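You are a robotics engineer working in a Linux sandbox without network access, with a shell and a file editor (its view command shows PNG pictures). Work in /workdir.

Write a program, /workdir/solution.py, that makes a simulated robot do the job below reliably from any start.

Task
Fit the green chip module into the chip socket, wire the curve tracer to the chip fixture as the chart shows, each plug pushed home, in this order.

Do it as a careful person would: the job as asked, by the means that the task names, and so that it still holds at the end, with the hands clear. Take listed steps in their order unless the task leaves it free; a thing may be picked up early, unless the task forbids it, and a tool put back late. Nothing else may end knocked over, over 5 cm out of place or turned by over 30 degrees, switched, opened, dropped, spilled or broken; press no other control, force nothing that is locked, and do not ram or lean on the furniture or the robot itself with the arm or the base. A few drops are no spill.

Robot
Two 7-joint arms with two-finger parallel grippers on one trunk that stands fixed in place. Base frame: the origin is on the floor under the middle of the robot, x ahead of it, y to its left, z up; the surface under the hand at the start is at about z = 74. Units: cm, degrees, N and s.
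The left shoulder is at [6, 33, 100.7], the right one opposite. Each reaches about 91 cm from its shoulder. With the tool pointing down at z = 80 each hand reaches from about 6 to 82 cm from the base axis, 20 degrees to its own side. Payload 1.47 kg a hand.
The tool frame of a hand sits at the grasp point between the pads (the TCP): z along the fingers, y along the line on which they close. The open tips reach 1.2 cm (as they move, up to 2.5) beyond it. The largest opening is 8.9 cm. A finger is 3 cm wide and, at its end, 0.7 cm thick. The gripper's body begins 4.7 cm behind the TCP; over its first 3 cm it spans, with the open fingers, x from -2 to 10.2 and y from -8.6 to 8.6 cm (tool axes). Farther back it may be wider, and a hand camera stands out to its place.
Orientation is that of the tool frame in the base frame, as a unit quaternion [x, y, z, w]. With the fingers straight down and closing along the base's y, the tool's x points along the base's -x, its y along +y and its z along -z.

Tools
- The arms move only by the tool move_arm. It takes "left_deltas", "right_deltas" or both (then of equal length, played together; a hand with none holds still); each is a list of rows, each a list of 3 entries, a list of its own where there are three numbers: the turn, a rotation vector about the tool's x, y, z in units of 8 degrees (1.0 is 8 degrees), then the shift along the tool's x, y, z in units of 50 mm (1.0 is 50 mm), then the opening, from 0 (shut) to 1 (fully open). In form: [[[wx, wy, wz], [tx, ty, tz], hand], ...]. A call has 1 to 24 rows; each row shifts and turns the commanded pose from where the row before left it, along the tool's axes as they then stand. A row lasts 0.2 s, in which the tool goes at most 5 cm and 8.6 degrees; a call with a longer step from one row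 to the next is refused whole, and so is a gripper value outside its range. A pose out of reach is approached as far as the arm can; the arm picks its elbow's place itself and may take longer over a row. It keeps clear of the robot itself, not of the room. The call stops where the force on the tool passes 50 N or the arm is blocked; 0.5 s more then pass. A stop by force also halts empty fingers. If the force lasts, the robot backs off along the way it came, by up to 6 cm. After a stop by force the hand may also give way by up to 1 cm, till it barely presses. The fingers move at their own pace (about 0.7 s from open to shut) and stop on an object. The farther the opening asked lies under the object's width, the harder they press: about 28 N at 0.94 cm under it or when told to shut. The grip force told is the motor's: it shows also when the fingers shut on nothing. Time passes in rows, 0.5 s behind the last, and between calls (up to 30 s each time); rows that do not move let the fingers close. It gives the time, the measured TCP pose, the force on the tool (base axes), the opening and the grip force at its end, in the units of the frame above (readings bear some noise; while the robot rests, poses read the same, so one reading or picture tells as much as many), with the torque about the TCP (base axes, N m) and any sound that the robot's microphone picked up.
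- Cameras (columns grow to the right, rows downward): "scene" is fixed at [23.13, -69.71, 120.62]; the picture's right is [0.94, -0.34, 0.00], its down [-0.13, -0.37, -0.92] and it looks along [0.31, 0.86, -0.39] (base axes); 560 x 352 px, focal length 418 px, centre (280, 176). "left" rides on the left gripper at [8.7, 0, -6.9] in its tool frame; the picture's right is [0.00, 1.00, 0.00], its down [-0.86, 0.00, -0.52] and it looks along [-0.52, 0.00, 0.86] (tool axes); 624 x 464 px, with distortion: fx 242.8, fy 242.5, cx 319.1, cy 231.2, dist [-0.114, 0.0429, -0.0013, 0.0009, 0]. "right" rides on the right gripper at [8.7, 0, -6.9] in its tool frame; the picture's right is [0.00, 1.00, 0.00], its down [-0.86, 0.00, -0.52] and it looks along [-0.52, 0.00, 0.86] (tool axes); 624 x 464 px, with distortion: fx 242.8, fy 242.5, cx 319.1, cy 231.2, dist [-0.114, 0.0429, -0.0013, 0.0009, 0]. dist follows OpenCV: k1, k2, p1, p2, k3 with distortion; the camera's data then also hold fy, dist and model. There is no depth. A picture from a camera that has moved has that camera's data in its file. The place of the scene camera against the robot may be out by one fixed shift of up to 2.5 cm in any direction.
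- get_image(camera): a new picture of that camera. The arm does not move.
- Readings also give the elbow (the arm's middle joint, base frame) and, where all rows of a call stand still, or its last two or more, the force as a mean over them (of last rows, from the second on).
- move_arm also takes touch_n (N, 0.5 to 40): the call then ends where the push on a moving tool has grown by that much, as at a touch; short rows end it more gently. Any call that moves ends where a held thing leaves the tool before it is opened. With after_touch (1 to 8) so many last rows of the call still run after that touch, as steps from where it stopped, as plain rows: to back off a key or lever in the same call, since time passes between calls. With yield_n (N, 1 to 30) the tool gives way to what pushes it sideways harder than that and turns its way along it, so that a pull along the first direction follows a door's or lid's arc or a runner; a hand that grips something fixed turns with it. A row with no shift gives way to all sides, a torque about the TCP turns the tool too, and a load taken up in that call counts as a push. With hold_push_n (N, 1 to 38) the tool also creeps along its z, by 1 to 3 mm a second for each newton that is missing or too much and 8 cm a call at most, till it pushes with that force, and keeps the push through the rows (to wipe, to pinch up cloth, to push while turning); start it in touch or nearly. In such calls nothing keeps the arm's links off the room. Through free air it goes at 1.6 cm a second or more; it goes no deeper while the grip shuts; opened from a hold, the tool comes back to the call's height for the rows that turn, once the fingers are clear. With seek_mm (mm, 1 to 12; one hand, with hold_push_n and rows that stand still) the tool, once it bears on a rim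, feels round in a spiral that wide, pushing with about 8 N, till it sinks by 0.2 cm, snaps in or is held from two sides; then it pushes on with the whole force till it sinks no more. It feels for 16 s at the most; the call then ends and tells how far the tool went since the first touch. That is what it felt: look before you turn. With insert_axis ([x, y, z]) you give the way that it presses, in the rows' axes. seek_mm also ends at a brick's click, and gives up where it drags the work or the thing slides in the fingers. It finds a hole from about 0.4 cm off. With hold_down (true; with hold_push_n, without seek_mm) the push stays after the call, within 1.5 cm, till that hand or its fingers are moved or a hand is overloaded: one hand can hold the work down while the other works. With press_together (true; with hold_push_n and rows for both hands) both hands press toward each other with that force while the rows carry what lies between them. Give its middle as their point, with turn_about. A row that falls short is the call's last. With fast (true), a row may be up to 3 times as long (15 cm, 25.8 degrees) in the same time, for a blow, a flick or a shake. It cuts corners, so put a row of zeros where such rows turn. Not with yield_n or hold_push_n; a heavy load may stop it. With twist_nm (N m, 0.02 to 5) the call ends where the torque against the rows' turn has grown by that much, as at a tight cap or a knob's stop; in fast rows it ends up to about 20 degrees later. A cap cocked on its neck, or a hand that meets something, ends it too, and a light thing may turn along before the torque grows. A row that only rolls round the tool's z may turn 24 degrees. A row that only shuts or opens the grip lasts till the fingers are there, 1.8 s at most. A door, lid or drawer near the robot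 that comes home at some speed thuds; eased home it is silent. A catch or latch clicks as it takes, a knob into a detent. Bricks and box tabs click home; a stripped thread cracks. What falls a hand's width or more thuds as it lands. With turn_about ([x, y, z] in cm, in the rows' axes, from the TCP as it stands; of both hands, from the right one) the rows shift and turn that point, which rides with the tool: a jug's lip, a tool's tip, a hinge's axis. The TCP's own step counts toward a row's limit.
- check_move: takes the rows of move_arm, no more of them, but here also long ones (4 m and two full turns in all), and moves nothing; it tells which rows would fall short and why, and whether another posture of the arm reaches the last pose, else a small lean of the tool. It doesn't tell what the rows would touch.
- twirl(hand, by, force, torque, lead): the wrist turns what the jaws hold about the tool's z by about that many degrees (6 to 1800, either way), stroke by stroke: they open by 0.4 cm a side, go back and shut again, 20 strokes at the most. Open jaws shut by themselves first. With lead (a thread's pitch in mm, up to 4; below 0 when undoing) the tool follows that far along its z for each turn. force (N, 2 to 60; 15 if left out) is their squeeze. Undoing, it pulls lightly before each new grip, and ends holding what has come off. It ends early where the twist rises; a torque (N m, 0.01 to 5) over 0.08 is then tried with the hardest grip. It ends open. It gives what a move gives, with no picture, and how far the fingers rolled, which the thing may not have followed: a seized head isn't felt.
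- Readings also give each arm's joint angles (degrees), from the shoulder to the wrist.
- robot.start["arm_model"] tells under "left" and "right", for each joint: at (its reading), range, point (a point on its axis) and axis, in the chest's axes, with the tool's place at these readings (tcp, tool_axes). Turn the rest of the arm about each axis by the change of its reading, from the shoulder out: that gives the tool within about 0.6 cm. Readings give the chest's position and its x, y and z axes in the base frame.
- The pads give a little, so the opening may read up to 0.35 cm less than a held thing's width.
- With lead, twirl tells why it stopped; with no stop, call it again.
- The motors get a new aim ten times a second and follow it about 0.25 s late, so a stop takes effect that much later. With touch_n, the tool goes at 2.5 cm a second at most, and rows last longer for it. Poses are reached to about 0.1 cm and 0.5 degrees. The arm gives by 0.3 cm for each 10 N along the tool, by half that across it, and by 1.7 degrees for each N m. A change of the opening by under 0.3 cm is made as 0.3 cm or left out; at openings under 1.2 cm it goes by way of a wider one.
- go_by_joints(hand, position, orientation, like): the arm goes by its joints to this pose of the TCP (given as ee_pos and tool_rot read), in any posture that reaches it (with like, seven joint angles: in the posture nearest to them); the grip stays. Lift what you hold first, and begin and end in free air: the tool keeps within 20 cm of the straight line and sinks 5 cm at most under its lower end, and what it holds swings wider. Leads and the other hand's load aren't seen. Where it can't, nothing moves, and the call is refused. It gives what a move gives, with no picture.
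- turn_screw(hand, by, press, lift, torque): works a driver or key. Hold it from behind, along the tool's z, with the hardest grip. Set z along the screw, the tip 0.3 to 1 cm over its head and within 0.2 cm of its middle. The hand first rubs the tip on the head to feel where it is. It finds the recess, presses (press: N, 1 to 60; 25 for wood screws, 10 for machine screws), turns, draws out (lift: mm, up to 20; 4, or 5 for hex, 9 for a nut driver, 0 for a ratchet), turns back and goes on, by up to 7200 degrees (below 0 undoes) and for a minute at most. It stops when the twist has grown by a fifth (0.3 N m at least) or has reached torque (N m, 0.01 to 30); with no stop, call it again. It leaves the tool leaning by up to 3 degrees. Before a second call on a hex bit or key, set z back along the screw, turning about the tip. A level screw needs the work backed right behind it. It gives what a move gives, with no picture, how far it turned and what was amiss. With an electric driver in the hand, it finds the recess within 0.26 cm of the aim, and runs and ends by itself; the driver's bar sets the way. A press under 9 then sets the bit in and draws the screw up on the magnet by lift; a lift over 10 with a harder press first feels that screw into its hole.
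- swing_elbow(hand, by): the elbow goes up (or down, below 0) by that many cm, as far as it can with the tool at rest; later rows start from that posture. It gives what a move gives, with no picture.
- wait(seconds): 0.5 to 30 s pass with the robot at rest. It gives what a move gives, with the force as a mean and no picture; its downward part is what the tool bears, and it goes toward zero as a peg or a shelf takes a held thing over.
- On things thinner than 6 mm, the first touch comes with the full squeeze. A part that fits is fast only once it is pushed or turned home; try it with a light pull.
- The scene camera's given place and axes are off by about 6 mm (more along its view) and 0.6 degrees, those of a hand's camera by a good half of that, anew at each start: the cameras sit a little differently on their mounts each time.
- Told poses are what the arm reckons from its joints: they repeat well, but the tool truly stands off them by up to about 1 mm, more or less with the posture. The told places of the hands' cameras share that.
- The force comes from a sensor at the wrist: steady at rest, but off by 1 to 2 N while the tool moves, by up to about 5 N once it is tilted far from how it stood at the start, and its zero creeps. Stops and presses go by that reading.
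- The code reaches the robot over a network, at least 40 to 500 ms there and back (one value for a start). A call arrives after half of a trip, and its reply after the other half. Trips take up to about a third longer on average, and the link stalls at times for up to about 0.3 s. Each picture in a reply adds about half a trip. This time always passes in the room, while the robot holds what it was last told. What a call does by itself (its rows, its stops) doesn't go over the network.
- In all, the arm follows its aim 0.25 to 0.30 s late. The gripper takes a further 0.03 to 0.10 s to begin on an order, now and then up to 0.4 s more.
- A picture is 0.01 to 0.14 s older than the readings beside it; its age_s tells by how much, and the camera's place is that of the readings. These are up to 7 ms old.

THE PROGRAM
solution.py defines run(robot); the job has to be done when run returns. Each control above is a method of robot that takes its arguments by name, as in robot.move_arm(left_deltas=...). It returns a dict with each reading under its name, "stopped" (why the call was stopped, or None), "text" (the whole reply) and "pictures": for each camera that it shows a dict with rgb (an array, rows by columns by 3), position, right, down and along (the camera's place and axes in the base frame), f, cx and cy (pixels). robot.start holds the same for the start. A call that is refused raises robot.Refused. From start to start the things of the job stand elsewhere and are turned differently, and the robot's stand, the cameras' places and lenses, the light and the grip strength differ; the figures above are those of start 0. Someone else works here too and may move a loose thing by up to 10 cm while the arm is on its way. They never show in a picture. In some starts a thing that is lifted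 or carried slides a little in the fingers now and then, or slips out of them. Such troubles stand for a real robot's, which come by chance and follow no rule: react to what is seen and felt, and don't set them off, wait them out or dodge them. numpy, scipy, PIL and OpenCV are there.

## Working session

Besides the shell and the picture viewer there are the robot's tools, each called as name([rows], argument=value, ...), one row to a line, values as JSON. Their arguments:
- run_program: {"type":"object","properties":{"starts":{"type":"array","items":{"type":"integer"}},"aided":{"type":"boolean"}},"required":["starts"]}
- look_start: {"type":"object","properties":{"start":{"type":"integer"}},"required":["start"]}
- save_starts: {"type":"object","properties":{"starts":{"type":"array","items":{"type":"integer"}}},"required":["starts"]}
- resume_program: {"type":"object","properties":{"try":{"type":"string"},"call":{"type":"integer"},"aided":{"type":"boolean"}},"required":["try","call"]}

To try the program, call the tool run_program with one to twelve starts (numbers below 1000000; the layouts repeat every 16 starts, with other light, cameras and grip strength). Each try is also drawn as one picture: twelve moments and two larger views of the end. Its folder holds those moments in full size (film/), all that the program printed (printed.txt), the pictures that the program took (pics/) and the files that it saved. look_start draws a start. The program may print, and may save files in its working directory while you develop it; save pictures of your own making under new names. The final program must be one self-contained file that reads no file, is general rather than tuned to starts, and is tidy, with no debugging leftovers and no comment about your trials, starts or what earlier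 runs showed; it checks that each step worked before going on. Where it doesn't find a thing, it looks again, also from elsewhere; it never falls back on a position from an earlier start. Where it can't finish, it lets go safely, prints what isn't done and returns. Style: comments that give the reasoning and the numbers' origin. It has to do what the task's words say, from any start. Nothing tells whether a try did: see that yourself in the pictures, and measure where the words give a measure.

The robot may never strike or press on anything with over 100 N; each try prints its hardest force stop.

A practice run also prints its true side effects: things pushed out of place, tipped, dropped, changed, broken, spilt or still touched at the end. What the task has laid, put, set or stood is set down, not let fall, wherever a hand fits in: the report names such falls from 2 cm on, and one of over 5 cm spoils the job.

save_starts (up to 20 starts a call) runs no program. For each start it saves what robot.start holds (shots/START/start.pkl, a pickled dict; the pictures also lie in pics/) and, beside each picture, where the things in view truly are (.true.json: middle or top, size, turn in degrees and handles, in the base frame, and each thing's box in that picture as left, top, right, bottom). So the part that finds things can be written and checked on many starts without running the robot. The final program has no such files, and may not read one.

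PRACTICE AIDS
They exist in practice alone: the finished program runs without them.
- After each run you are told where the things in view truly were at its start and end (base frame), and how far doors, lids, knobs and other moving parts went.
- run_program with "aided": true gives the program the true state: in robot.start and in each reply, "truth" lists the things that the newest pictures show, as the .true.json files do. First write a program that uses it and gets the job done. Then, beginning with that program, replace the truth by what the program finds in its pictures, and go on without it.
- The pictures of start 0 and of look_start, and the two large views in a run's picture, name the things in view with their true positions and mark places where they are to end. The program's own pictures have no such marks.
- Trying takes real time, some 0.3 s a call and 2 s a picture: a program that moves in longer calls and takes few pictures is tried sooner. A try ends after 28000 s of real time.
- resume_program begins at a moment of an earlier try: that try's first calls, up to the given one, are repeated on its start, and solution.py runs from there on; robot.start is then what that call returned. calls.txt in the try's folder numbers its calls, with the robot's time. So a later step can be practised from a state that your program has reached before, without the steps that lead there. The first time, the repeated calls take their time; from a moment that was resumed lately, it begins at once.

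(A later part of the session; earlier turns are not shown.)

```bash
cd /workdir; for s in 48 49 50 55 56 57 60 58; do echo == $s; grep -h "# touch\|# home\|# seek\|sliding\|braced" runs/013_start$s/log.txt | cut -c1-110 | tr '\n' ';' | sed 's/  # //g; s/;touch/\ntouch/g'; echo; done
```

```text
== 48
touch at 0.49 [ 0.    0.04 -0.03] [-3.3 -0.7  1.3];home True depth 1.63 force 8.1 [ 0.    0.02 -0.03]
touch at 0.42 [-0.    0.05 -0.05] [-3.6 -0.1  1.8];home True depth 1.48 force 11.6 [-0.    0.07 -0.01]
touch at 0.51 [-0.    0.04 -0.07] [-2.3  0.   1.1];home True depth 1.64 force 14.2 [-0.    0.01 -0.05]
touch at 0.36 [ 0.    0.01 -0.07] [-0.7 -0.1  0.2];home True depth 1.46 force 15.7 [ 0.    0.02 -0.  ]
touch at 0.12 [ 0.    0.01 -0.02] [0.  0.2 0.5];seek to 1.43 [-0.   -0.   -0.04];home True depth 1.43 force 1.2 [-0.   -0.   -0.04]
touch at 0.41 [ 0.   -0.06  0.13] [-2.   1.5 -3.1];home True depth 1.65 force 15.1 [ 0.01 -0.08  0.15]
touch at 0.45 [ 0.   -0.07  0.12] [-1.2  0.3 -2.1];home True depth 1.68 force 14.4 [ 0.   -0.06  0.13]
touch at 0.39 [ 0.   -0.06  0.09] [-1.3  1.  -2.7];home True depth 1.64 force 10.9 [ 0.01 -0.07  0.1 ]
touch at 0.46 [ 0.   -0.06  0.11] [-2.2  0.8 -3.1];home True depth 1.45 force 8.6 [ 0.01 -0.07  0.11]
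touch at 0.57 [ 0.   -0.07  0.11] [-1.5 -0.5 -2.7];home True depth 1.56 force 8.1 [ 0.   -0.06  0.09];
== 49
touch at 0.02 [ 0.   -0.02 -0.02] [ 0.1  0.4 -0.1];seek to 0.99 [ 0.   -0.07 -0.05];home True depth 1.49 force 13.0 [ 0.   -0.12 -0.01]
touch at 0.31 [ 0.   -0.03 -0.05] [-0.3  0.6 -0.8];seek to 1.01 [ 0.   -0.01 -0.05];home True depth 1.49 force 17.5 [ 0.   -0.01 -0.02]
touch at 0.26 [ 0.   -0.03 -0.06] [ 0.   0.4 -0.5];seek to 0.97 [ 0.   -0.02  0.05];sliding 1.0277837396609133 [-29.4   6.   18.9];braced [  8.24 -12.1   10.23] [-8.5 -8.2 24.2];home False depth 2.14 force 35.9 [-0.    0.05  0.67]
touch at 0.37 [ 0.   -0.07 -0.02] [-3.5  1.7  1.1];home True depth 1.49 force 14.3 [ 0.   -0.04 -0.02]
touch at 0.19 [ 0.   -0.01  0.  ] [-0.6  0.6 -0.2];seek to 1.03 [ 0.   -0.06 -0.03];home True depth 1.67 force 15.1 [ 0.   -0.08  0.08]
touch at -0.07 [-0.   -0.08  0.05] [-1.   0.  -1.2];seek to 0.98 [0.   0.   0.29];home True depth 1.44 force 14.5 [0.   0.01 0.3 ]
touch at 0.42 [0.   0.04 0.08] [-1.2  1.8 -1.9];home True depth 1.69 force 10.2 [0.  0.  0.1]
touch at 0.15 [0.   0.01 0.15] [-0.9  0.2 -1.9];seek to 1.10 [0.   0.05 0.25];home True depth 1.54 force 9.4 [0.   0.04 0.27]
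touch at 0.32 [0.   0.09 0.07] [ 0.9  0.9 -3. ];seek to 1.10 [0.   0.06 0.1 ];home True depth 1.70 force 17.0 [0.   0.03 0.14]
touch at 0.39 [0.   0.05 0.12] [ 0.   0.2 -3.2];home True depth 1.71 force 14.0 [0.   0.01 0.14];
== 50
touch at 0.23 [-0.    0.01 -0.02] [ 1.6 -0.9 -1.2];seek to 0.81 [-0.    0.   -0.02];home True depth 1.12 force 14.2 [ 0.   -0.    0.01]
touch at 0.08 [ 0.   -0.04 -0.04] [0.2 0.  0. ];seek to 0.96 [-0.    0.04 -0.05];home True depth 1.47 force 18.1 [-0.    0.08  0.09]
touch at 0.30 [ 0.   -0.06 -0.03] [ 3.6 -1.5 -1.7];seek to 1.14 [ 0.   -0.08 -0.  ];home True depth 1.14 force -0.3 [ 0.   -0.08 -0.  ]
touch at 0.33 [-0.    0.01 -0.03] [ 0.5 -0.6 -0.7];seek to 0.93 [-0.    0.   -0.02];home True depth 1.30 force 13.4 [-0.    0.03 -0.01]
touch at -0.23 [-0.    0.    0.06] [-0.1  0.   0. ];seek to 0.63 [ 0.   -0.02 -0.04];home True depth 1.26 force 17.4 [ 0.   -0.02  0.01]
touch at 0.55 [0.   0.03 0.16] [-1.3 -0.5 -0.5];home True depth 1.66 force 8.9 [0.   0.02 0.16]
touch at 0.44 [-0.   -0.    0.18] [-1.9  0.8 -1.4];home True depth 1.56 force 9.5 [-0.   -0.03  0.15]
touch at 0.25 [-0.   -0.05  0.07] [-0.7  0.2 -0.5];seek to 1.59 [-0.   -0.06  0.14];home True depth 1.59 force 0.3 [-0.   -0.06  0.14]
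touch at 0.42 [-0.   -0.08  0.11] [-4.   0.8 -0.3];home True depth 1.48 force 14.9 [-0.   -0.11  0.13]
touch at 0.56 [-0.   -0.09  0.11] [-1.9  1.3 -1.4];home True depth 1.79 force 14.5 [-0.   -0.07  0.11];
== 55
touch at 0.50 [ 0.   -0.02 -0.05] [-1.9  0.2 -0.5];home True depth 1.62 force 12.5 [ 0.   -0.01 -0.02]
touch at 0.48 [-0.    0.01  0.02] [-1.3 -0.2  0. ];home True depth 1.71 force 10.4 [-0.    0.02  0.04]
touch at 0.34 [ 0.   -0.02  0.  ] [-0.3 -0.4  0.3];seek to 1.15 [ 0. -0.  0.];home True depth 1.75 force 19.0 [-0.    0.08  0.14]
touch at 0.34 [ 0.   -0.02  0.02] [ 0.2 -0.5  0.2];seek to 1.60 [-0.    0.02 -0.02];home True depth 1.60 force 1.1 [-0.    0.02 -0.02]
touch at 0.51 [ 0.   -0.04 -0.02] [-1.  -0.8 -0.7];home True depth 1.63 force 11.4 [ 0.   -0.02 -0.01]
touch at 0.43 [0.   0.01 0.09] [-1.8 -1.1 -2.2];home True depth 1.68 force 16.3 [0.   0.01 0.13]
touch at 0.36 [0.   0.02 0.09] [-3.  -0.3 -1.8];home True depth 1.80 force 17.6 [0.   0.01 0.15]
touch at 0.58 [-0.   -0.02  0.11] [-2.3 -0.3 -1. ];home True depth 1.78 force 8.7 [-0.   -0.03  0.12]
touch at 0.45 [0.   0.03 0.12] [-2.  -1.  -2.4];home True depth 1.67 force 9.3 [0.   0.01 0.11]
touch at 0.52 [0.   0.01 0.14] [-1.7  0.  -2.7];home True depth 1.64 force 12.6 [0.   0.01 0.14];
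== 56
touch at 0.31 [ 0.   -0.03 -0.04] [ 0.7 -0.7 -0.6];seek to 0.95 [ 0.   -0.02 -0.03];home True depth 1.71 force 21.2 [-0.    0.14  0.23]
touch at 0.40 [-0.    0.   -0.02] [-2.9  0.2 -0.6];home True depth 1.35 force 8.2 [ 0.   -0.01 -0.01]
touch at 0.38 [-0.    0.03 -0.05] [0.2 0.2 0.1];home True depth 1.47 force 10.8 [-0.    0.03 -0.06]
touch at 0.45 [ 0.   -0.02 -0.05] [-3.9  0.   1.7];home True depth 1.47 force 11.0 [ 0.   -0.02 -0.02]
touch at 0.13 [-0.    0.1  -0.02] [-0.9  0.2  0.3];seek to 1.02 [ 0.   -0.02 -0.03];home True depth 1.55 force 15.1 [ 0.   -0.04 -0.01]
touch at 0.21 [-0.   -0.07  0.09] [-1.1  0.7 -1.1];seek to 1.19 [-0.   -0.08  0.14];home True depth 1.51 force 12.3 [-0.   -0.08  0.17]
touch at 0.32 [-0.   -0.07  0.12] [ 0.1  2.5 -3.3];seek to 1.59 [-0.   -0.04  0.12];home True depth 1.59 force 2.2 [-0.   -0.04  0.12]
touch at 0.49 [-0.   -0.03  0.16] [-0.7  0.8 -2.9];home True depth 1.76 force 15.5 [-0.   -0.05  0.18]
touch at 0.47 [-0.   -0.03 -0.09] [-0.6  0.4 -0.3];sliding 0.6195022910609275 [-26.7  -4.6  11.9];braced [ 8.12  7.57 10.21] [-7.3  5.6 22.5];home False depth 2.23 force 22.0 [0.   0.09 0.69]
touch at 0.35 [-0.   -0.1   0.11] [-2.2  1.8 -2.4];seek to 1.05 [-0.   -0.09  0.14];home True depth 1.44 force 12.0 [-0.   -0.08  0.14];
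== 57
touch at 0.34 [-0.   -0.01 -0.03] [ 0.9 -0.3 -0.1];seek to 1.21 [0.   0.11 0.04];sliding 1.7150399022568565 [-17.8  10.5   4. ];braced [  8.09 -12.02  10.28] [-7.3 -6.1 22.3];home True depth 2.06 force 15.3 [0.   0.36 0.31]
touch at 0.37 [-0.    0.02  0.13] [-2.4  0.6 -1.6];sliding 1.70728926031136 [-21.1   1.5   6.7];braced [  8.21 -12.25  10.29] [-7.3 -7.3 22. ];home False depth 2.89 force 32.0 [-0.    0.25  0.74]
touch at 0.18 [ 0.   -0.01  0.04] [-0.2 -0.1  0. ];seek to 0.99 [ 0.   -0.07 -0.05];home True depth 1.66 force 13.2 [ 0.   -0.11  0.1 ]
touch at 0.55 [ 0.   -0.03 -0.05] [-2.3  0.8  0.6];home True depth 1.60 force 8.5 [ 0.   -0.02 -0.04]
touch at 0.06 [ 0.   -0.01  0.01] [-0.1 -0.2  0. ];seek to 0.88 [ 0.   -0.03 -0.02];home True depth 1.54 force 15.6 [ 0.   -0.04  0.06]
touch at 0.49 [-0.    0.06  0.14] [-2.3 -0.1 -3.1];home True depth 1.63 force 15.3 [-0.    0.05  0.15]
touch at 0.41 [-0.    0.05  0.1 ] [-0.4  0.4 -0.5];home True depth 1.60 force 18.3 [-0.    0.04  0.17]
touch at 0.39 [ 0.   -0.02  0.14] [-3.   1.1 -1.9];home True depth 1.62 force 17.0 [ 0.   -0.    0.18]
touch at 0.41 [ 0.   -0.04  0.11] [-2.2  1.3 -1.7];home True depth 1.60 force 9.9 [ 0.   -0.03  0.12]
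touch at 0.42 [ 0.   -0.02  0.14] [-1.4  1.3 -2.7];home True depth 1.65 force 10.4 [ 0.   -0.01  0.16];
== 60
touch at 0.38 [ 0.   -0.    0.05] [-0.4  0.1 -0.5];home True depth 1.48 force 14.8 [-0.    0.02  0.04]
touch at 0.39 [-0.    0.02  0.06] [-0.5  0.4 -0.4];home True depth 1.45 force 11.3 [-0.    0.01  0.05]
touch at 0.33 [-0.    0.   -0.03] [-0.2  1.1 -0.3];seek to 0.97 [-0.    0.01  0.04];home True depth 1.53 force 15.8 [-0.    0.01  0.18]
touch at -0.00 [-0.    0.13  0.01] [-0.1  0.5 -0.4];seek to 0.93 [-0.    0.02 -0.02];home True depth 1.52 force 14.8 [-0.    0.01  0.15]
touch at 0.41 [ 0.   -0.01  0.02] [-0.9  1.3 -0.3];home True depth 1.53 force 16.0 [-0.    0.    0.08]
touch at 0.46 [ 0.   -0.03  0.1 ] [-1.7 -0.2 -2. ];home True depth 1.68 force 16.2 [ 0.   -0.06  0.13]
touch at 0.45 [ 0.   -0.    0.09] [-1.2  0.2 -1.9];home True depth 1.72 force 8.5 [ 0.   -0.01  0.12]
touch at 0.38 [ 0.   -0.03 -0.1 ] [-0.7 -0.2 -0.4];sliding 0.3881124781869372 [-28.   -5.5  15.3];braced [ 8.1   0.99 10.11] [-6.8  7.5 24.4];home False depth 2.55 force 20.3 [-0.01  0.22  0.49]
touch at 0.53 [ 0.   -0.02  0.06] [-2.8 -0.9  0. ];home True depth 1.60 force 15.7 [ 0.   -0.02  0.1 ]
touch at 0.41 [ 0.   -0.03  0.14] [-2.1  0.7 -3.4];home True depth 1.69 force 18.8 [ 0.   -0.04  0.15];
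== 58
touch at 0.33 [ 0.    0.02 -0.04] [-1.5  0.3  1.7];seek to 1.35 [ 0.    0.02 -0.04];sliding 1.7007780900937477 [-16.5   2.7   3.3];braced [-11.62 -39.33  25.46] [ 0.1  0.  -0.1];home False depth 2.92 force 16.6 [0.   0.56 0.1 ]
touch at 0.10 [ 0.    0.01 -0.07] [ 2.  -0.8 -0.4];seek to 0.52 [ 0.    0.02 -0.05];sliding 1.655278761813648 [-19.   -0.3   4. ];braced [-11.48 -39.48  25.49] [ 0.5 -0.2  0. ];home False depth 2.79 force 17.2 [0.   0.53 0.36]
touch at 0.55 [-0.   -0.03 -0.03] [ 0.3  1.2 -0.4];sliding 1.7182839492398758 [-15.5   4.8   6. ];braced [-10.86 -39.64  25.47] [0.3 0.1 0.1];home False depth 2.78 force 18.5 [0.   0.15 0.13]
touch at -0.59 [-0.01 -0.19  0.1 ] [0.5 0.1 0. ];seek to -0.46 [ 0.01  0.49 -0.34];home False depth -0.46 force 9.0 [ 0.01  0.49 -0.34]
touch at -0.43 [-0.   -0.15  0.22] [ 0.4 -0.4 -0.3];seek to 0.17 [-0.02 -0.73  0.48];home False depth 0.17 force 0.6 [-0.02 -0.73  0.48]
touch at 0.63 [ 0.    0.   -0.04] [ 0.3  0.1 -0.2];sliding 1.8134047321622762 [-19.4   3.    4.3];braced [ -9.73 -40.44  25.43] [0.6 0.  0. ];home False depth 2.94 force 22.8 [-0.   -0.1   0.28]
touch at 0.53 [-0.   -0.05 -0.06] [ 0.4 -0.2 -0.4];sliding 1.8602622217345992 [ 0.  -0.2 -0.2];braced [ -9.43 -40.46  25.46] [1.  0.1 0.3];home False depth 2.91 force 18.9 [-0.   -0.02  0.19]
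touch at 0.59 [-0.   -0.03  0.08] [ 0.4  0.1 -0.5];sliding 1.6510460618233676 [ 0.3 -0.2 -0.3];braced [ -9.74 -40.56  25.55] [ 0.7 -0.2  0.1];home False depth 2.73 force 23.4 [0.   0.06 0.06]
touch at 0.53 [ 0.    0.07 -0.02] [ 0.7  0.1 -0.3];sliding 1.7885768530342108 [ 0.7 -0.4  0.1];braced [ -9.7  -40.55  25.49] [1. 0. 0.];home False depth 2.93 force 22.1 [0.   0.01 0.09]
touch at 0.53 [0.   0.08 0.04] [ 0.5 -0.2 -0.3];sliding 1.893401827931955 [ 0.4  0.  -0.1];braced [ -9.8  -40.62  25.53] [0.9 0.1 0.5];home False depth 3.00 force 20.9 [0.   0.02 0.09]
touch at 0.59 [ 0.    0.03 -0.  ] [ 0.8 -0.1 -0.3];sliding 1.7925176521056494 [-20.5   2.7   5.8];braced [-11.15 -40.56  25.5 ] [ 0.9  0.  -0.2];home False depth 2.96 force 22.5 [-0.   -0.08  0.27]
touch at 0.53 [-0.   -0.02 -0.03] [ 0.  -0.1 -0.2];sliding 1.6511118030637142 [-20.5   2.    5.6];braced [-12.09 -40.63  25.5 ] [ 1.  -0.1 -0.2];home False depth 2.79 force 19.2 [-0.   -0.16  0.25]
touch at 0.55 [ 0.    0.1  -0.02] [ 0.7 -0.3 -0.6];sliding 1.7628209181236323 [-19.8   3.7   5.8];braced [-12.83 -40.63  25.52] [ 0.9 -0.1  0.4];home False depth 2.99 force 19.6 [-0.   -0.03  0.29]
touch at 0.55 [0.   0.04 0.06] [ 0.8  0.2 -0.4];sliding 1.8492814429744429 [-21.    2.6   5.8];braced [-13.73 -40.64  25.47] [1.  0.1 0.3];home False depth 3.04 force 19.8 [-0.   -0.09  0.28]
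touch at 0.55 [ 0.    0.04 -0.07] [ 0.4  0.5 -0.2];sliding 1.665416391705269 [-17.2   1.    3.7];braced [-14.61 -40.67  25.47] [0.7 0.1 0.2];home False depth 3.01 force 19.4 [-0.   -0.13  0.19]
touch at 0.62 [ 0.    0.01 -0.06] [ 0.5 -0.2 -0.5];sliding 1.6733649627703318 [-14.7   2.2   3.6];braced [ -9.67 -42.49  25.56] [0.8 0.  0.1];home False depth 2.80 force 19.4 [-0.05 -0.28  0.15]
touch at 0.54 [-0.01 -0.03 -0.04] [ 0.1  0.2 -0.3];home True depth 1.80 force 14.6 [-0.01 -0.04 -0.02]
touch at 0.46 [-0.    0.05  0.05] [-0.9  1.5 -1. ];home True depth 1.83 force 17.2 [ 0.   -0.05  0.13]
touch at 0.49 [-0.    0.05  0.08] [ 0.2 -0.4 -0.9];home True depth 1.67 force 8.9 [-0.    0.05  0.1 ]
touch at 0.56 [0.   0.03 0.08] [-0.6 -0.4  0.1];home True depth 1.68 force 9.2 [0.   0.07 0.1 ]
touch at 0.48 [0.   0.02 0.1 ] [-1.8 -1.5 -1.1];home True depth 1.65 force 14.4 [0.   0.02 0.1 ]
touch at 0.43 [0.   0.03 0.09] [-0.2 -0.4 -1.8];home True depth 1.67 force 15.3 [0.   0.02 0.11];
```

```bash
cd /workdir; grep -n "PIC" runs/013_start51/log.txt | head -24 | cut -c1-90; grep -n "PIC" runs/013_start62/log.txt | head -24 | cut -c1-90; ls runs/013_start51 | head -20
```

```text
5:5 PIC 1 left locate/get_bearings
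8:8 PIC 2 left locate/get_bearings
10:10 PIC 3 left locate/get_bearings
12:12 PIC 4 left locate/get_bearings
14:13 PIC 5 right locate/get_bearings
16:15 PIC 6 right locate/get_bearings
18:17 PIC 7 right locate/get_bearings
20:19 PIC 8 right locate/get_bearings
23:21 PIC 9 right get_bearings
26:23 PIC 10 right chip_seated/fit_chip
29:25 PIC 11 right lookout/search/fit_chip
32:28 PIC 12 right hover/fit_chip
56:48 PIC 13 right chip_seated/fit_chip
59:50 PIC 14 right lookout/free_leads
61:52 PIC 15 right lookout/search/seek_plug/free_lead/free_leads
64:55 PIC 16 right hover/pick_plug/free_lead/free_leads
105:87 PIC 17 right lookout/free_lead/free_leads
106:88 PIC 18 left lookout/survey
111:92 PIC 19 left hover/pick_plug
120:98 PIC 20 left lookout/survey
124:101 PIC 21 left hover/pick_plug
133:107 PIC 22 left lookout/survey
137:110 PIC 23 left hover/pick_plug
153:122 PIC 24 left lookout/survey
5:5 PIC 1 left locate/get_bearings
7:7 PIC 2 left locate/get_bearings
9:9 PIC 3 left locate/get_bearings
11:11 PIC 4 left locate/get_bearings
13:12 PIC 5 right locate/get_bearings
15:14 PIC 6 right locate/get_bearings
17:16 PIC 7 right locate/get_bearings
19:18 PIC 8 right locate/get_bearings
22:20 PIC 9 right get_bearings
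25:22 PIC 10 right chip_seated/fit_chip
28:24 PIC 11 right lookout/search/fit_chip
31:27 PIC 12 right hover/fit_chip
56:48 PIC 13 right chip_seated/fit_chip
59:50 PIC 14 right lookout/free_leads
61:52 PIC 15 right lookout/search/seek_plug/free_lead/free_leads
64:55 PIC 16 right hover/pick_plug/free_lead/free_leads
117:96 PIC 17 right lookout/free_lead/free_leads
118:97 PIC 18 left lookout/survey
122:100 PIC 19 left hover/pick_plug
131:106 PIC 20 left lookout/survey
135:109 PIC 21 left hover/pick_plug
149:119 PIC 22 left lookout/survey
153:122 PIC 23 left hover/pick_plug
167:132 PIC 24 left lookout/survey
calls.txt
film
film.png
log.txt
p001.pkl
p002.pkl
p003.pkl
p004.pkl
p005.pkl
p006.pkl
p007.pkl
p008.pkl
p009.pkl
p010.pkl
p011.pkl
p012.pkl
p013.pkl
p014.pkl
p015.pkl
p016.pkl
```

```bash
cd /workdir; C=2 ./pv 13 51 14 15 17 18; cp v/p.png v/a.png; C=2 ./pv 13 62 14 15 17 18; W=200 ./lg 013 51 59 106
```

```text
50 PIC 14 right lookout/free_leads
51 [63/88] R travel/lookout/search/seek_plug/free_lead 4  [47.16, -22.09, 99.47] F [0.2, -0.2, -0.3] w 0.0 j [-73, 49, 111, -128]  
52 PIC 15 right lookout/search/seek_plug/free_lead/free_leads
53 check every row is in reach
54 [67/92] R travel/hover/pick_plug/free_lead/free_leads 12  [63.54, -40.38, 86.97] F [-0.2, 0.1, 0.4] w 2.21 j [-58, 50, 69, -78]  
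55 PIC 16 right hover/pick_plug/free_lead/free_leads
  # yellow wide [ 63.52 -40.44 280.  ] near [([ 63.41, -40.54, 277.5 ])]
  # grasp {'cost': (0.0), 'position': ([ 63.33, -39.95,  76.65]), 'angles': ((277.5), 0, 0), 'opening': 2.2, 'square': True, 'along': 0.0, 'twist': 0.0}
56 [68/95] R travel/take/pick_plug/free_lead/free_leads 3  [63.36, -39.88, 79.09] F [0.1, 0.1, 0.4] w 2.21 j [-55, 56, 63, -72]  
57 [69/96] R take/pick_plug/free_lead/free_leads 1  [63.28, -39.95, 78.16] F [-0.1, 0.0, -0.1] w 2.21 j [-55, 56, 62, -72]  
58 [71/97] R take/pick_plug/free_lead/free_leads 4 {'touch_n': 4} [63.38, -39.97, 76.67] F [0.0, -0.1, -0.1] w 2.21 j [-54, 58, 60, -72]  
59 [72/98] R grip/take/pick_plug/free_lead/free_leads 1  [63.39, -39.96, 76.68] F [-0.1, 0.1, 0.1] w 1.25 j [-54, 58, 60, -72]  
  # took [ 63.33 -39.95  76.65] ((277.5), 0, 0) short 0.05 width 1.25
60 [73/102] R free_lead/free_leads 1 {'touch_n': 6.0} [63.35, -39.76, 78.68] F [0.0, 3.1, -1.2] w 1.25 j [-55, 56, 62, -72]  
61 [76/110] R free_lead/free_leads 24 {'touch_n': 3} [60.43, -39.56, 78.72] F [0.6, 3.3, -1.2] w 1.25 j [-60, 53, 64, -70] STOP 
  # pinned [ 0.6  3.3 -1.2]
62 [77/112] R free_lead/free_leads 1  [61.56, -39.79, 78.59] F [0.1, 3.2, -1.3] w 1.25 j [-59, 54, 64, -71]  
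63 check every row is in reach
64 [80/120] L travel/tipped/__enter__/free_lead/free_leads 9  [55.37, -10.43, 82.54] F [0.8, -0.2, 0.1] w 0.0 j [63, 51, -33, -154]  
65 [82/126] L tipped/__enter__/free_lead/free_leads 12 {'touch_n': 2} [56.92, -10.48, 82.63] F [-0.5, 0.0, 0.6] w 0.0 j [60, 53, -32, -154] STOP 
66 [85/132] L tipped/__enter__/free_lead/free_leads 8 {'touch_n': 20} [57.45, -10.52, 83.48] F [-10.1, 2.7, -2.5] w 0.0 j [58, 54, -31, -154]  
  # tipped [-0.93  3.94  9.48] [-10.1   2.7  -2.5]
67 [90/156] R free_lead/free_leads 24 {'touch_n': 6.0} [52.63, -39.5, 78.65] F [1.7, 2.1, -0.6] w 1.25 j [-75, 45, 70, -68] STOP 
  # drawn [ 1.7  2.1 -0.6] [ 6.12 -0.04 -0.03]
68 [93/160] L tipped/__exit__/free_lead/free_leads 9  [56.33, -10.43, 82.04] F [0.3, 0.1, 0.3] w 0.0 j [59, 53, -31, -154]  
69 [94/162] L tipped/__exit__/free_lead/free_leads 1  [54.83, -10.45, 82.07] F [0.1, 0.0, 0.4] w 0.0 j [62, 50, -31, -154]  
70 [97/171] L travel/tipped/__exit__/free_lead/free_leads 10  [49.35, 21.37, 99.5] F [0.1, 0.3, -0.1] w 0.0 j [66, -8, -49, -160]  
71 [99/176] R free_lead/free_leads 16 {'touch_n': 3} [52.21, -39.31, 78.64] F [3.3, 3.5, -1.1] w 1.25 j [-76, 45, 71, -67] STOP 
  # pinned [ 3.3  3.5 -1.1]
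72 [100/179] R free_lead/free_leads 1  [53.25, -39.62, 78.58] F [0.0, 0.2, -0.4] w 1.25 j [-74, 46, 70, -68]  
73 check every row is in reach
74 [103/188] L travel/tipped/__enter__/free_lead/free_leads 9  [55.4, -10.36, 82.72] F [0.2, 0.3, -0.1] w 0.0 j [61, 50, -30, -154]  
75 [106/196] L tipped/__enter__/free_lead/free_leads 12 {'touch_n': 2} [57.39, -10.44, 82.75] F [-0.2, 0.3, 0.3] w 0.0 j [58, 53, -29, -154] STOP 
76 [109/202] L tipped/__enter__/free_lead/free_leads 8 {'touch_n': 20} [57.8, -10.43, 83.44] F [-11.9, 2.9, -4.3] w 0.0 j [55, 55, -28, -153]  
  # tipped [-0.58  4.04  9.44] [-11.9   2.9  -4.3]
77 [113/216] R free_lead/free_leads 17 {'touch_n': 6.0} [46.55, -39.47, 78.73] F [0.7, 0.3, -0.4] w 1.25 j [-88, 39, 78, -68]  
  # drawn [ 0.7  0.3 -0.4] [ 0.04 -0.01  0.05]
78 [116/222] L tipped/__exit__/free_lead/free_leads 9  [57.41, -10.39, 82.62] F [0.2, 0.3, 0.3] w 0.0 j [57, 53, -29, -153]  
79 [117/224] L tipped/__exit__/free_lead/free_leads 1  [55.87, -10.24, 82.51] F [0.4, 0.0, 0.4] w 0.0 j [59, 50, -29, -153]  
80 [120/233] L travel/tipped/__exit__/free_lead/free_leads 9  [49.15, 21.39, 99.47] F [-0.3, -0.1, 0.2] w 0.0 j [63, -8, -45, -160]  
81 [120/236] R free_lead/free_leads 1 {'touch_n': 3} [46.5, -39.42, 78.72] F [0.4, 0.5, -0.2] w 1.25 j [-88, 39, 78, -68]  
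82 [122/241] R set_down/free_lead/free_leads 2 {'touch_n': 6.0} [46.5, -39.47, 80.13] F [2.0, 1.0, -0.7] w 1.25 j [-90, 38, 81, -69]  
83 [123/244] R set_down/free_lead/free_leads 1  [46.44, -39.37, 77.86] F [0.2, 0.7, -0.4] w 1.25 j [-86, 40, 76, -66]  
84 [125/250] R set_down/free_lead/free_leads 4 {'touch_n': 3} [46.47, -39.45, 76.69] F [-0.1, 0.3, 0.0] w 1.25 j [-84, 41, 73, -65] STOP 
85 [126/253] R grip/set_down/free_lead/free_leads 1  [46.46, -39.45, 76.69] F [0.0, 0.2, -0.1] w 2.21 j [-84, 41, 73, -65]  
86 [129/259] R travel/lookout/free_lead/free_leads 15  [46.98, -22.07, 99.5] F [0.0, 0.3, -0.2] w 2.21 j [-75, 46, 111, -130]  
87 PIC 17 right lookout/free_lead/free_leads
88 PIC 18 left lookout/survey
```

View /workdir/v/a.png

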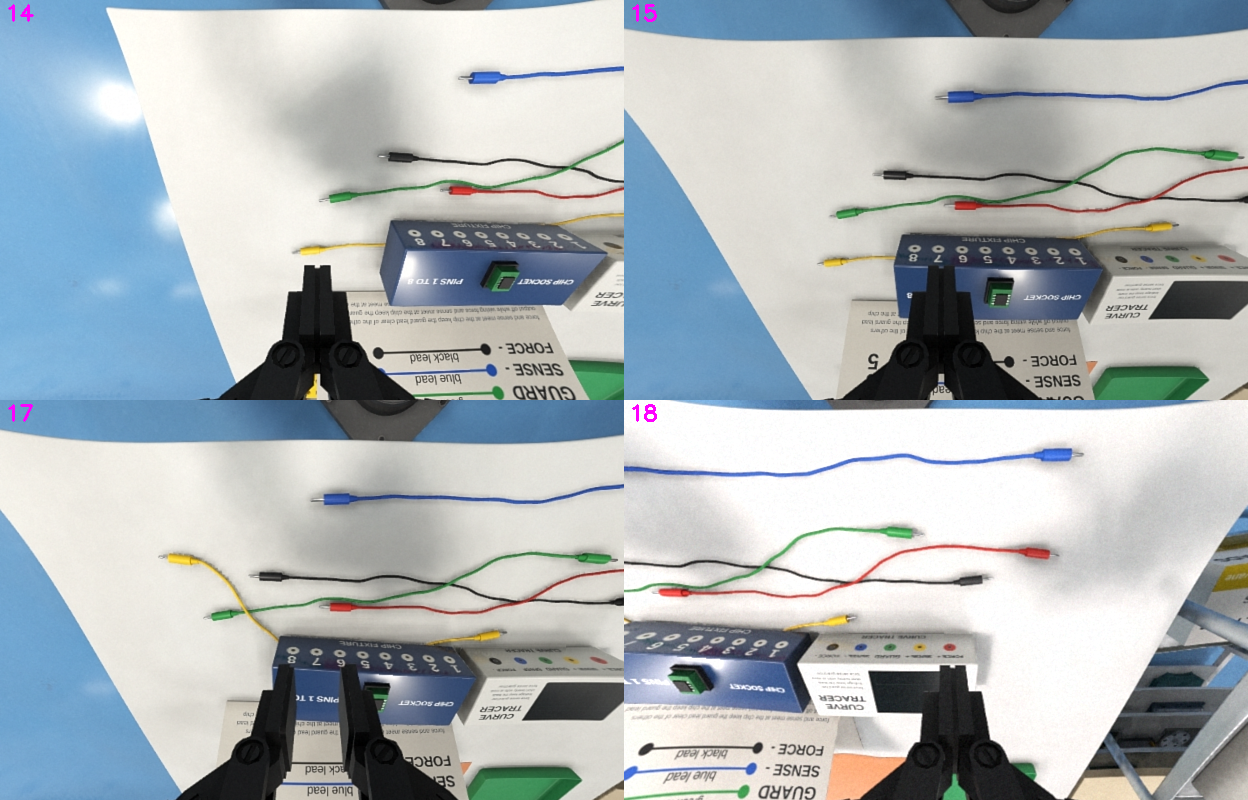

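View /workdir/v/p.png

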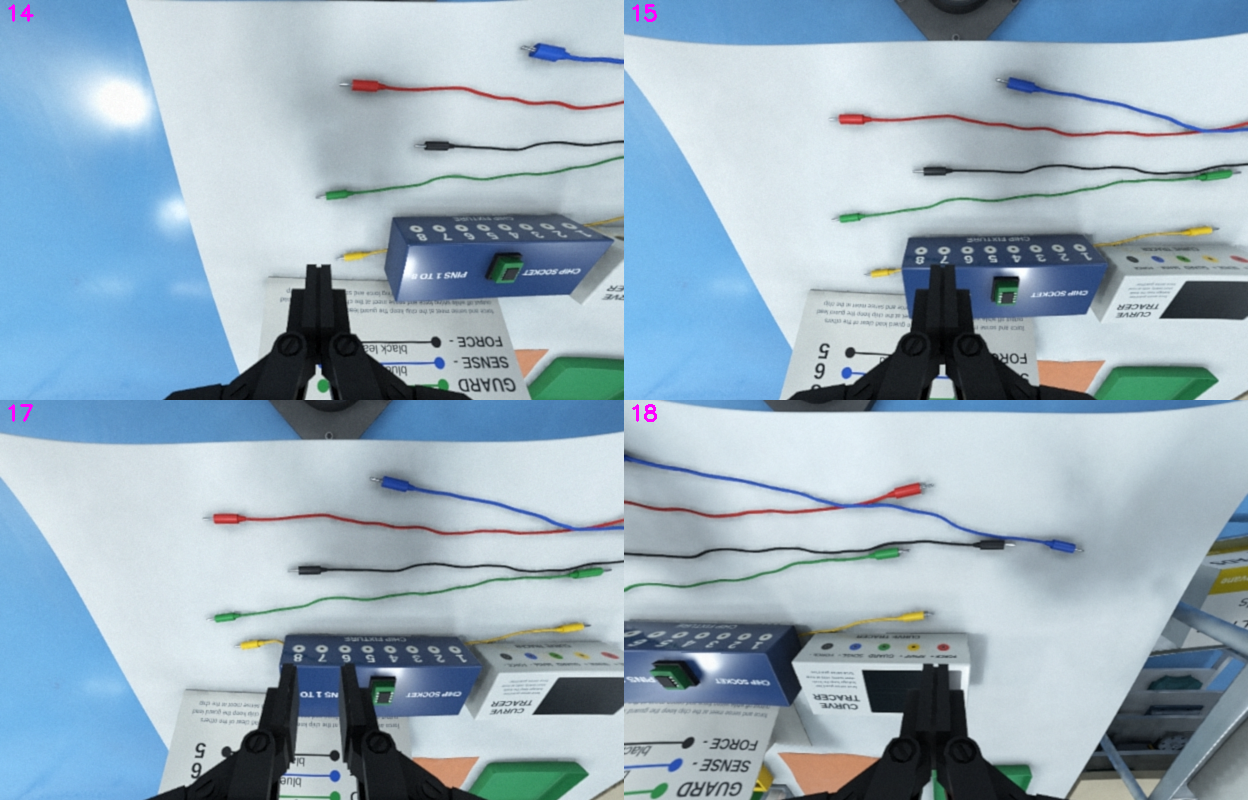

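```bash
cd /workdir; for s in 48 49 50 51 53 55 56 57 58 60 62 63; do echo -n "$s: "; grep -h "# chip touch\|# chip seek\|# chip pressed\|chip seated" runs/013_start$s/log.txt | cut -c4-70 | tr '\n' ';'; grep "seat_chip" runs/013_start$s/log.txt | grep -o "heard.*" | tr '\n' ';'; echo; done | cut -c1-420; W=190 ./lg 013 48 26 58; grep -h -o "heard: .*" runs/013_*/log.txt | sort | uniq -c
```

```text
48:  chip seated? 0.0 [ -0.98  -0.98 -12.  ]; chip touch [ 0.01 -0.    0.02]; chip pressed [ 0.06 -0.    1.  ] [-9.2 -5.4 21.9]; chip seated? 0.78254807 [-0.22 -0.07  0.  ];
49:  chip seated? 0.0 [ -0.98  -0.98 -12.  ]; chip touch [-0.01 -0.01  0.02]; chip pressed [0.03 0.08 0.94] [-7.  -5.5 24.2]; chip seated? 0.7735567 [-0.3   0.01  1.  ];
50:  chip seated? 2.0391213e-05 [ 0.24  0.72 -8.  ]; chip touch [ 0.02 -0.01  0.44]; chip seek [0.03 0.1  0.  ]; chip pressed [0.06 0.06 1.01] [-10.7  -5.7  21.2]; chip seated? 0.7532414 [-0.25  0.    0.  ];
51:  chip seated? 3.2087453e-05 [-0.5  -0.15 -6.  ]; chip touch [-0.05  0.05  0.06]; chip pressed [0.   0.03 0.99] [-12.   -2.4  22.8]; chip seated? 0.7116095 [-0.18  0.05 -2.5 ];
53:  chip seated? 0.0005593393 [ -0.5   -0.08 -11.5 ]; chip touch [-0.02 -0.04  0.61]; chip seek [-0.08 -0.14  0.25]; chip pressed [-0.12 -0.39  0.96] [-9.  -5.9 22. ]; chip seated? 0.7227309 [-0.15  0.05 -2.  ];
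55:  chip seated? 0.0 [ -0.98  -0.98 -12.  ]; chip seated? 2.488198e-05 [-0.38 -0.14  4.5 ]; chip touch [ 0.06 -0.05 -0.02]; chip pressed [ 0.09 -0.01  0.93] [-7.1 -3.3 21. ]; chip seated? 0.7448613 [-0.25  0.    0.5 ];
56:  chip seated? 0.00010436585 [-0.24  0.32  4.  ]; chip touch [ 0.01 -0.01 -0.03]; chip pressed [0.13 0.03 0.91] [-9.4 -3.4 21.1]; chip seated? 0.8288368 [-0.32  0.03 -0.5 ];
57:  chip seated? 0.0 [ -0.98  -0.98 -12.  ]; chip touch [ 0.06  0.01 -0.04]; chip pressed [0.06 0.01 1.06] [-12.2  -4.   25.4]; chip seated? 0.78159773 [-0.3  -0.07  0.5 ];
58:  chip seated? 0.00013649817 [-0.52 -0.38  0.  ]; chip touch [ 0.01  0.01 -0.  ]; chip pressed [ 0.09 -0.    0.89] [-8.8 -4.1 19.5]; chip seated? 0.744632 [-0.27  0.    0.  ];
60:  chip seated? 0.0 [ -0.98  -0.98 -12.  ]; chip touch [ 0.03 -0.04 -0.01]; chip pressed [ 0.06 -0.    0.96] [-9.2 -6.2 24.3]; chip seated? 0.76959014 [-0.35  0.02 -1.  ];
62:  chip seated? 0.0 [ -0.98  -0.98 -12.  ]; chip touch [-0.02 -0.03  0.11]; chip pressed [0.11 0.02 1.06] [-8.8 -5.3 20.6]; chip seated? 0.76489216 [-0.18  0.07 -0.5 ];
63:  chip seated? 0.00023366336 [0.38 0.   0.  ]; chip seated? 0.00068245473 [-0.53  0.74  6.  ];
  # chip seated? 0.0 [ -0.98  -0.98 -12.  ]
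23 [27/43] R travel/lookout/search/fit_chip 4  [48.0, -9.54, 99.41] F [0.0, 0.1, -0.1] w 0.0 j [47, 1, -18, -152]  
24 PIC 11 right lookout/search/fit_chip
25 check every row is in reach
26 [33/50] R travel/hover/fit_chip 22  [64.54, -23.54, 88.94] F [0.0, 0.3, 0.2] w 0.0 j [38, 33, -37, -36]  
27 PIC 12 right hover/fit_chip
  # chip [ 64.84 -23.22  26.5 ] socket [  3.89  -0.01 -74.  ]
28 [36/55] R travel/take/fit_chip 3  [64.91, -23.19, 79.77] F [0.1, -0.3, -0.1] w 3.82 j [36, 41, -33, -34]  
29 [36/55] R take/fit_chip 1  [64.83, -23.21, 78.89] F [0.1, -0.3, 0.3] w 3.82 j [36, 42, -33, -34]  
30 [38/57] R take/fit_chip 5 {'touch_n': 4} [64.84, -23.25, 77.27] F [0.3, -0.1, 0.1] w 3.82 j [37, 44, -33, -35]  
31 [39/59] R grip/take/fit_chip 1  [64.85, -23.24, 77.28] F [0.3, -0.3, 0.1] w 2.59 j [37, 44, -33, -35]  
  # took [ 64.84 -23.22  77.28] ((206.5), 0, 0) short 0.03 width 2.59
32 [45/68] R seat_chip/fit_chip 24  [62.51, -3.31, 87.42] F [0.2, -0.1, -0.2] w 2.59 j [33, 38, -8, -139]  
33 [46/70] R seat_chip/fit_chip 3  [62.21, -0.37, 87.49] F [-0.2, 0.3, -0.4] w 2.59 j [34, 41, -5, -156]  
34 [47/72] R seat_chip/fit_chip 1  [62.23, -0.38, 86.79] F [0.1, -0.3, -0.3] w 2.59 j [34, 41, -5, -156]  
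35 [48/73] R seat_chip/fit_chip 1  [62.26, -0.31, 86.34] F [-0.1, -0.3, 0.2] w 2.59 j [34, 41, -5, -156]  
36 [50/75] R seat_chip/fit_chip 5 {'touch_n': 3} [62.27, -0.37, 85.5] F [-0.2, -0.9, 2.6] w 2.59 j [34, 42, -5, -156]  
  # chip touch [ 0.01 -0.    0.02]
37 [50/76] R seat_chip/fit_chip 1  [62.27, -0.36, 85.5] F [0.0, -0.7, 2.4] w 2.59 j [34, 42, -5, -156]  
38 [52/77] R grip/seat_chip/fit_chip 1  [62.26, -0.39, 85.36] F [0.0, 0.1, -0.1] w 3.82 j [34, 42, -5, -156]  
39 [53/79] R seat_chip/fit_chip 1  [62.29, -0.41, 87.82] F [0.1, 0.2, -0.1] w 3.82 j [33, 40, -5, -156]  
40 [55/81] R grip/seat_chip/fit_chip 1  [62.28, -0.41, 87.8] F [0.0, -0.1, -0.2] w 0.0 j [33, 41, -5, -156]  
41 [58/84] R seat_chip/fit_chip 9 {'touch_n': 4} [62.29, -0.39, 86.52] F [0.2, -0.2, 0.9] w 0.0 j [33, 41, -4, -156] STOP 
42 [59/86] R press/seat_chip/fit_chip 2  [62.3, -0.39, 86.51] F [-3.0, -1.9, 7.0] w 0.0 j [33, 41, -4, -156]  
43 [60/87] R press/seat_chip/fit_chip 2  [62.31, -0.38, 86.5] F [-4.7, -3.0, 11.3] w 0.0 j [33, 41, -4, -156]  
44 [61/89] R press/seat_chip/fit_chip 2  [62.32, -0.37, 86.49] F [-6.1, -3.5, 16.2] w 0.0 j [33, 41, -4, -156]  
45 [62/90] R press/seat_chip/fit_chip 1  [62.32, -0.37, 86.48] F [-7.6, -4.6, 19.0] w 0.0 j [33, 41, -4, -156]  
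46 [62/92] R press/seat_chip/fit_chip 1  [62.32, -0.37, 86.48] F [-9.2, -5.4, 21.9] w 0.0 j [33, 41, -4, -156]  
  # chip pressed [ 0.06 -0.    1.  ] [-9.2 -5.4 21.9]
47 [64/93] R travel/chip_seated/fit_chip 2  [62.16, -0.34, 93.45] F [-0.2, -0.2, 0.0] w 0.0 j [32, 39, -3, -155]  
48 PIC 13 right chip_seated/fit_chip
  # chip seated? 0.78254807 [-0.22 -0.07  0.  ]
49 [66/96] R travel/lookout/free_leads 7  [52.23, -26.18, 99.52] F [0.0, 0.1, 0.0] w 0.0 j [18, -1, -9, -171]  
     74 heard: snap
      3 heard: snap | stopped in row 4 (left hand): it sank and bears again, or is held from two sides; the commanded pose is now the measured one
      3 heard: snap | stopped in row 4 (right hand): it sank and bears again, or is held from two sides; the commanded pose is now the measured one
      9 heard: snap | stops so far: 1, the hardest at 50 N
      1 heard: snap | stops so far: 1, the hardest at 50 N | stopped in row 4 (left hand): it sank and bears again, or is held from two sides; the commanded pose is now the measured one
      6 heard: snap | stops so far: 15, the hardest at 70 N
```

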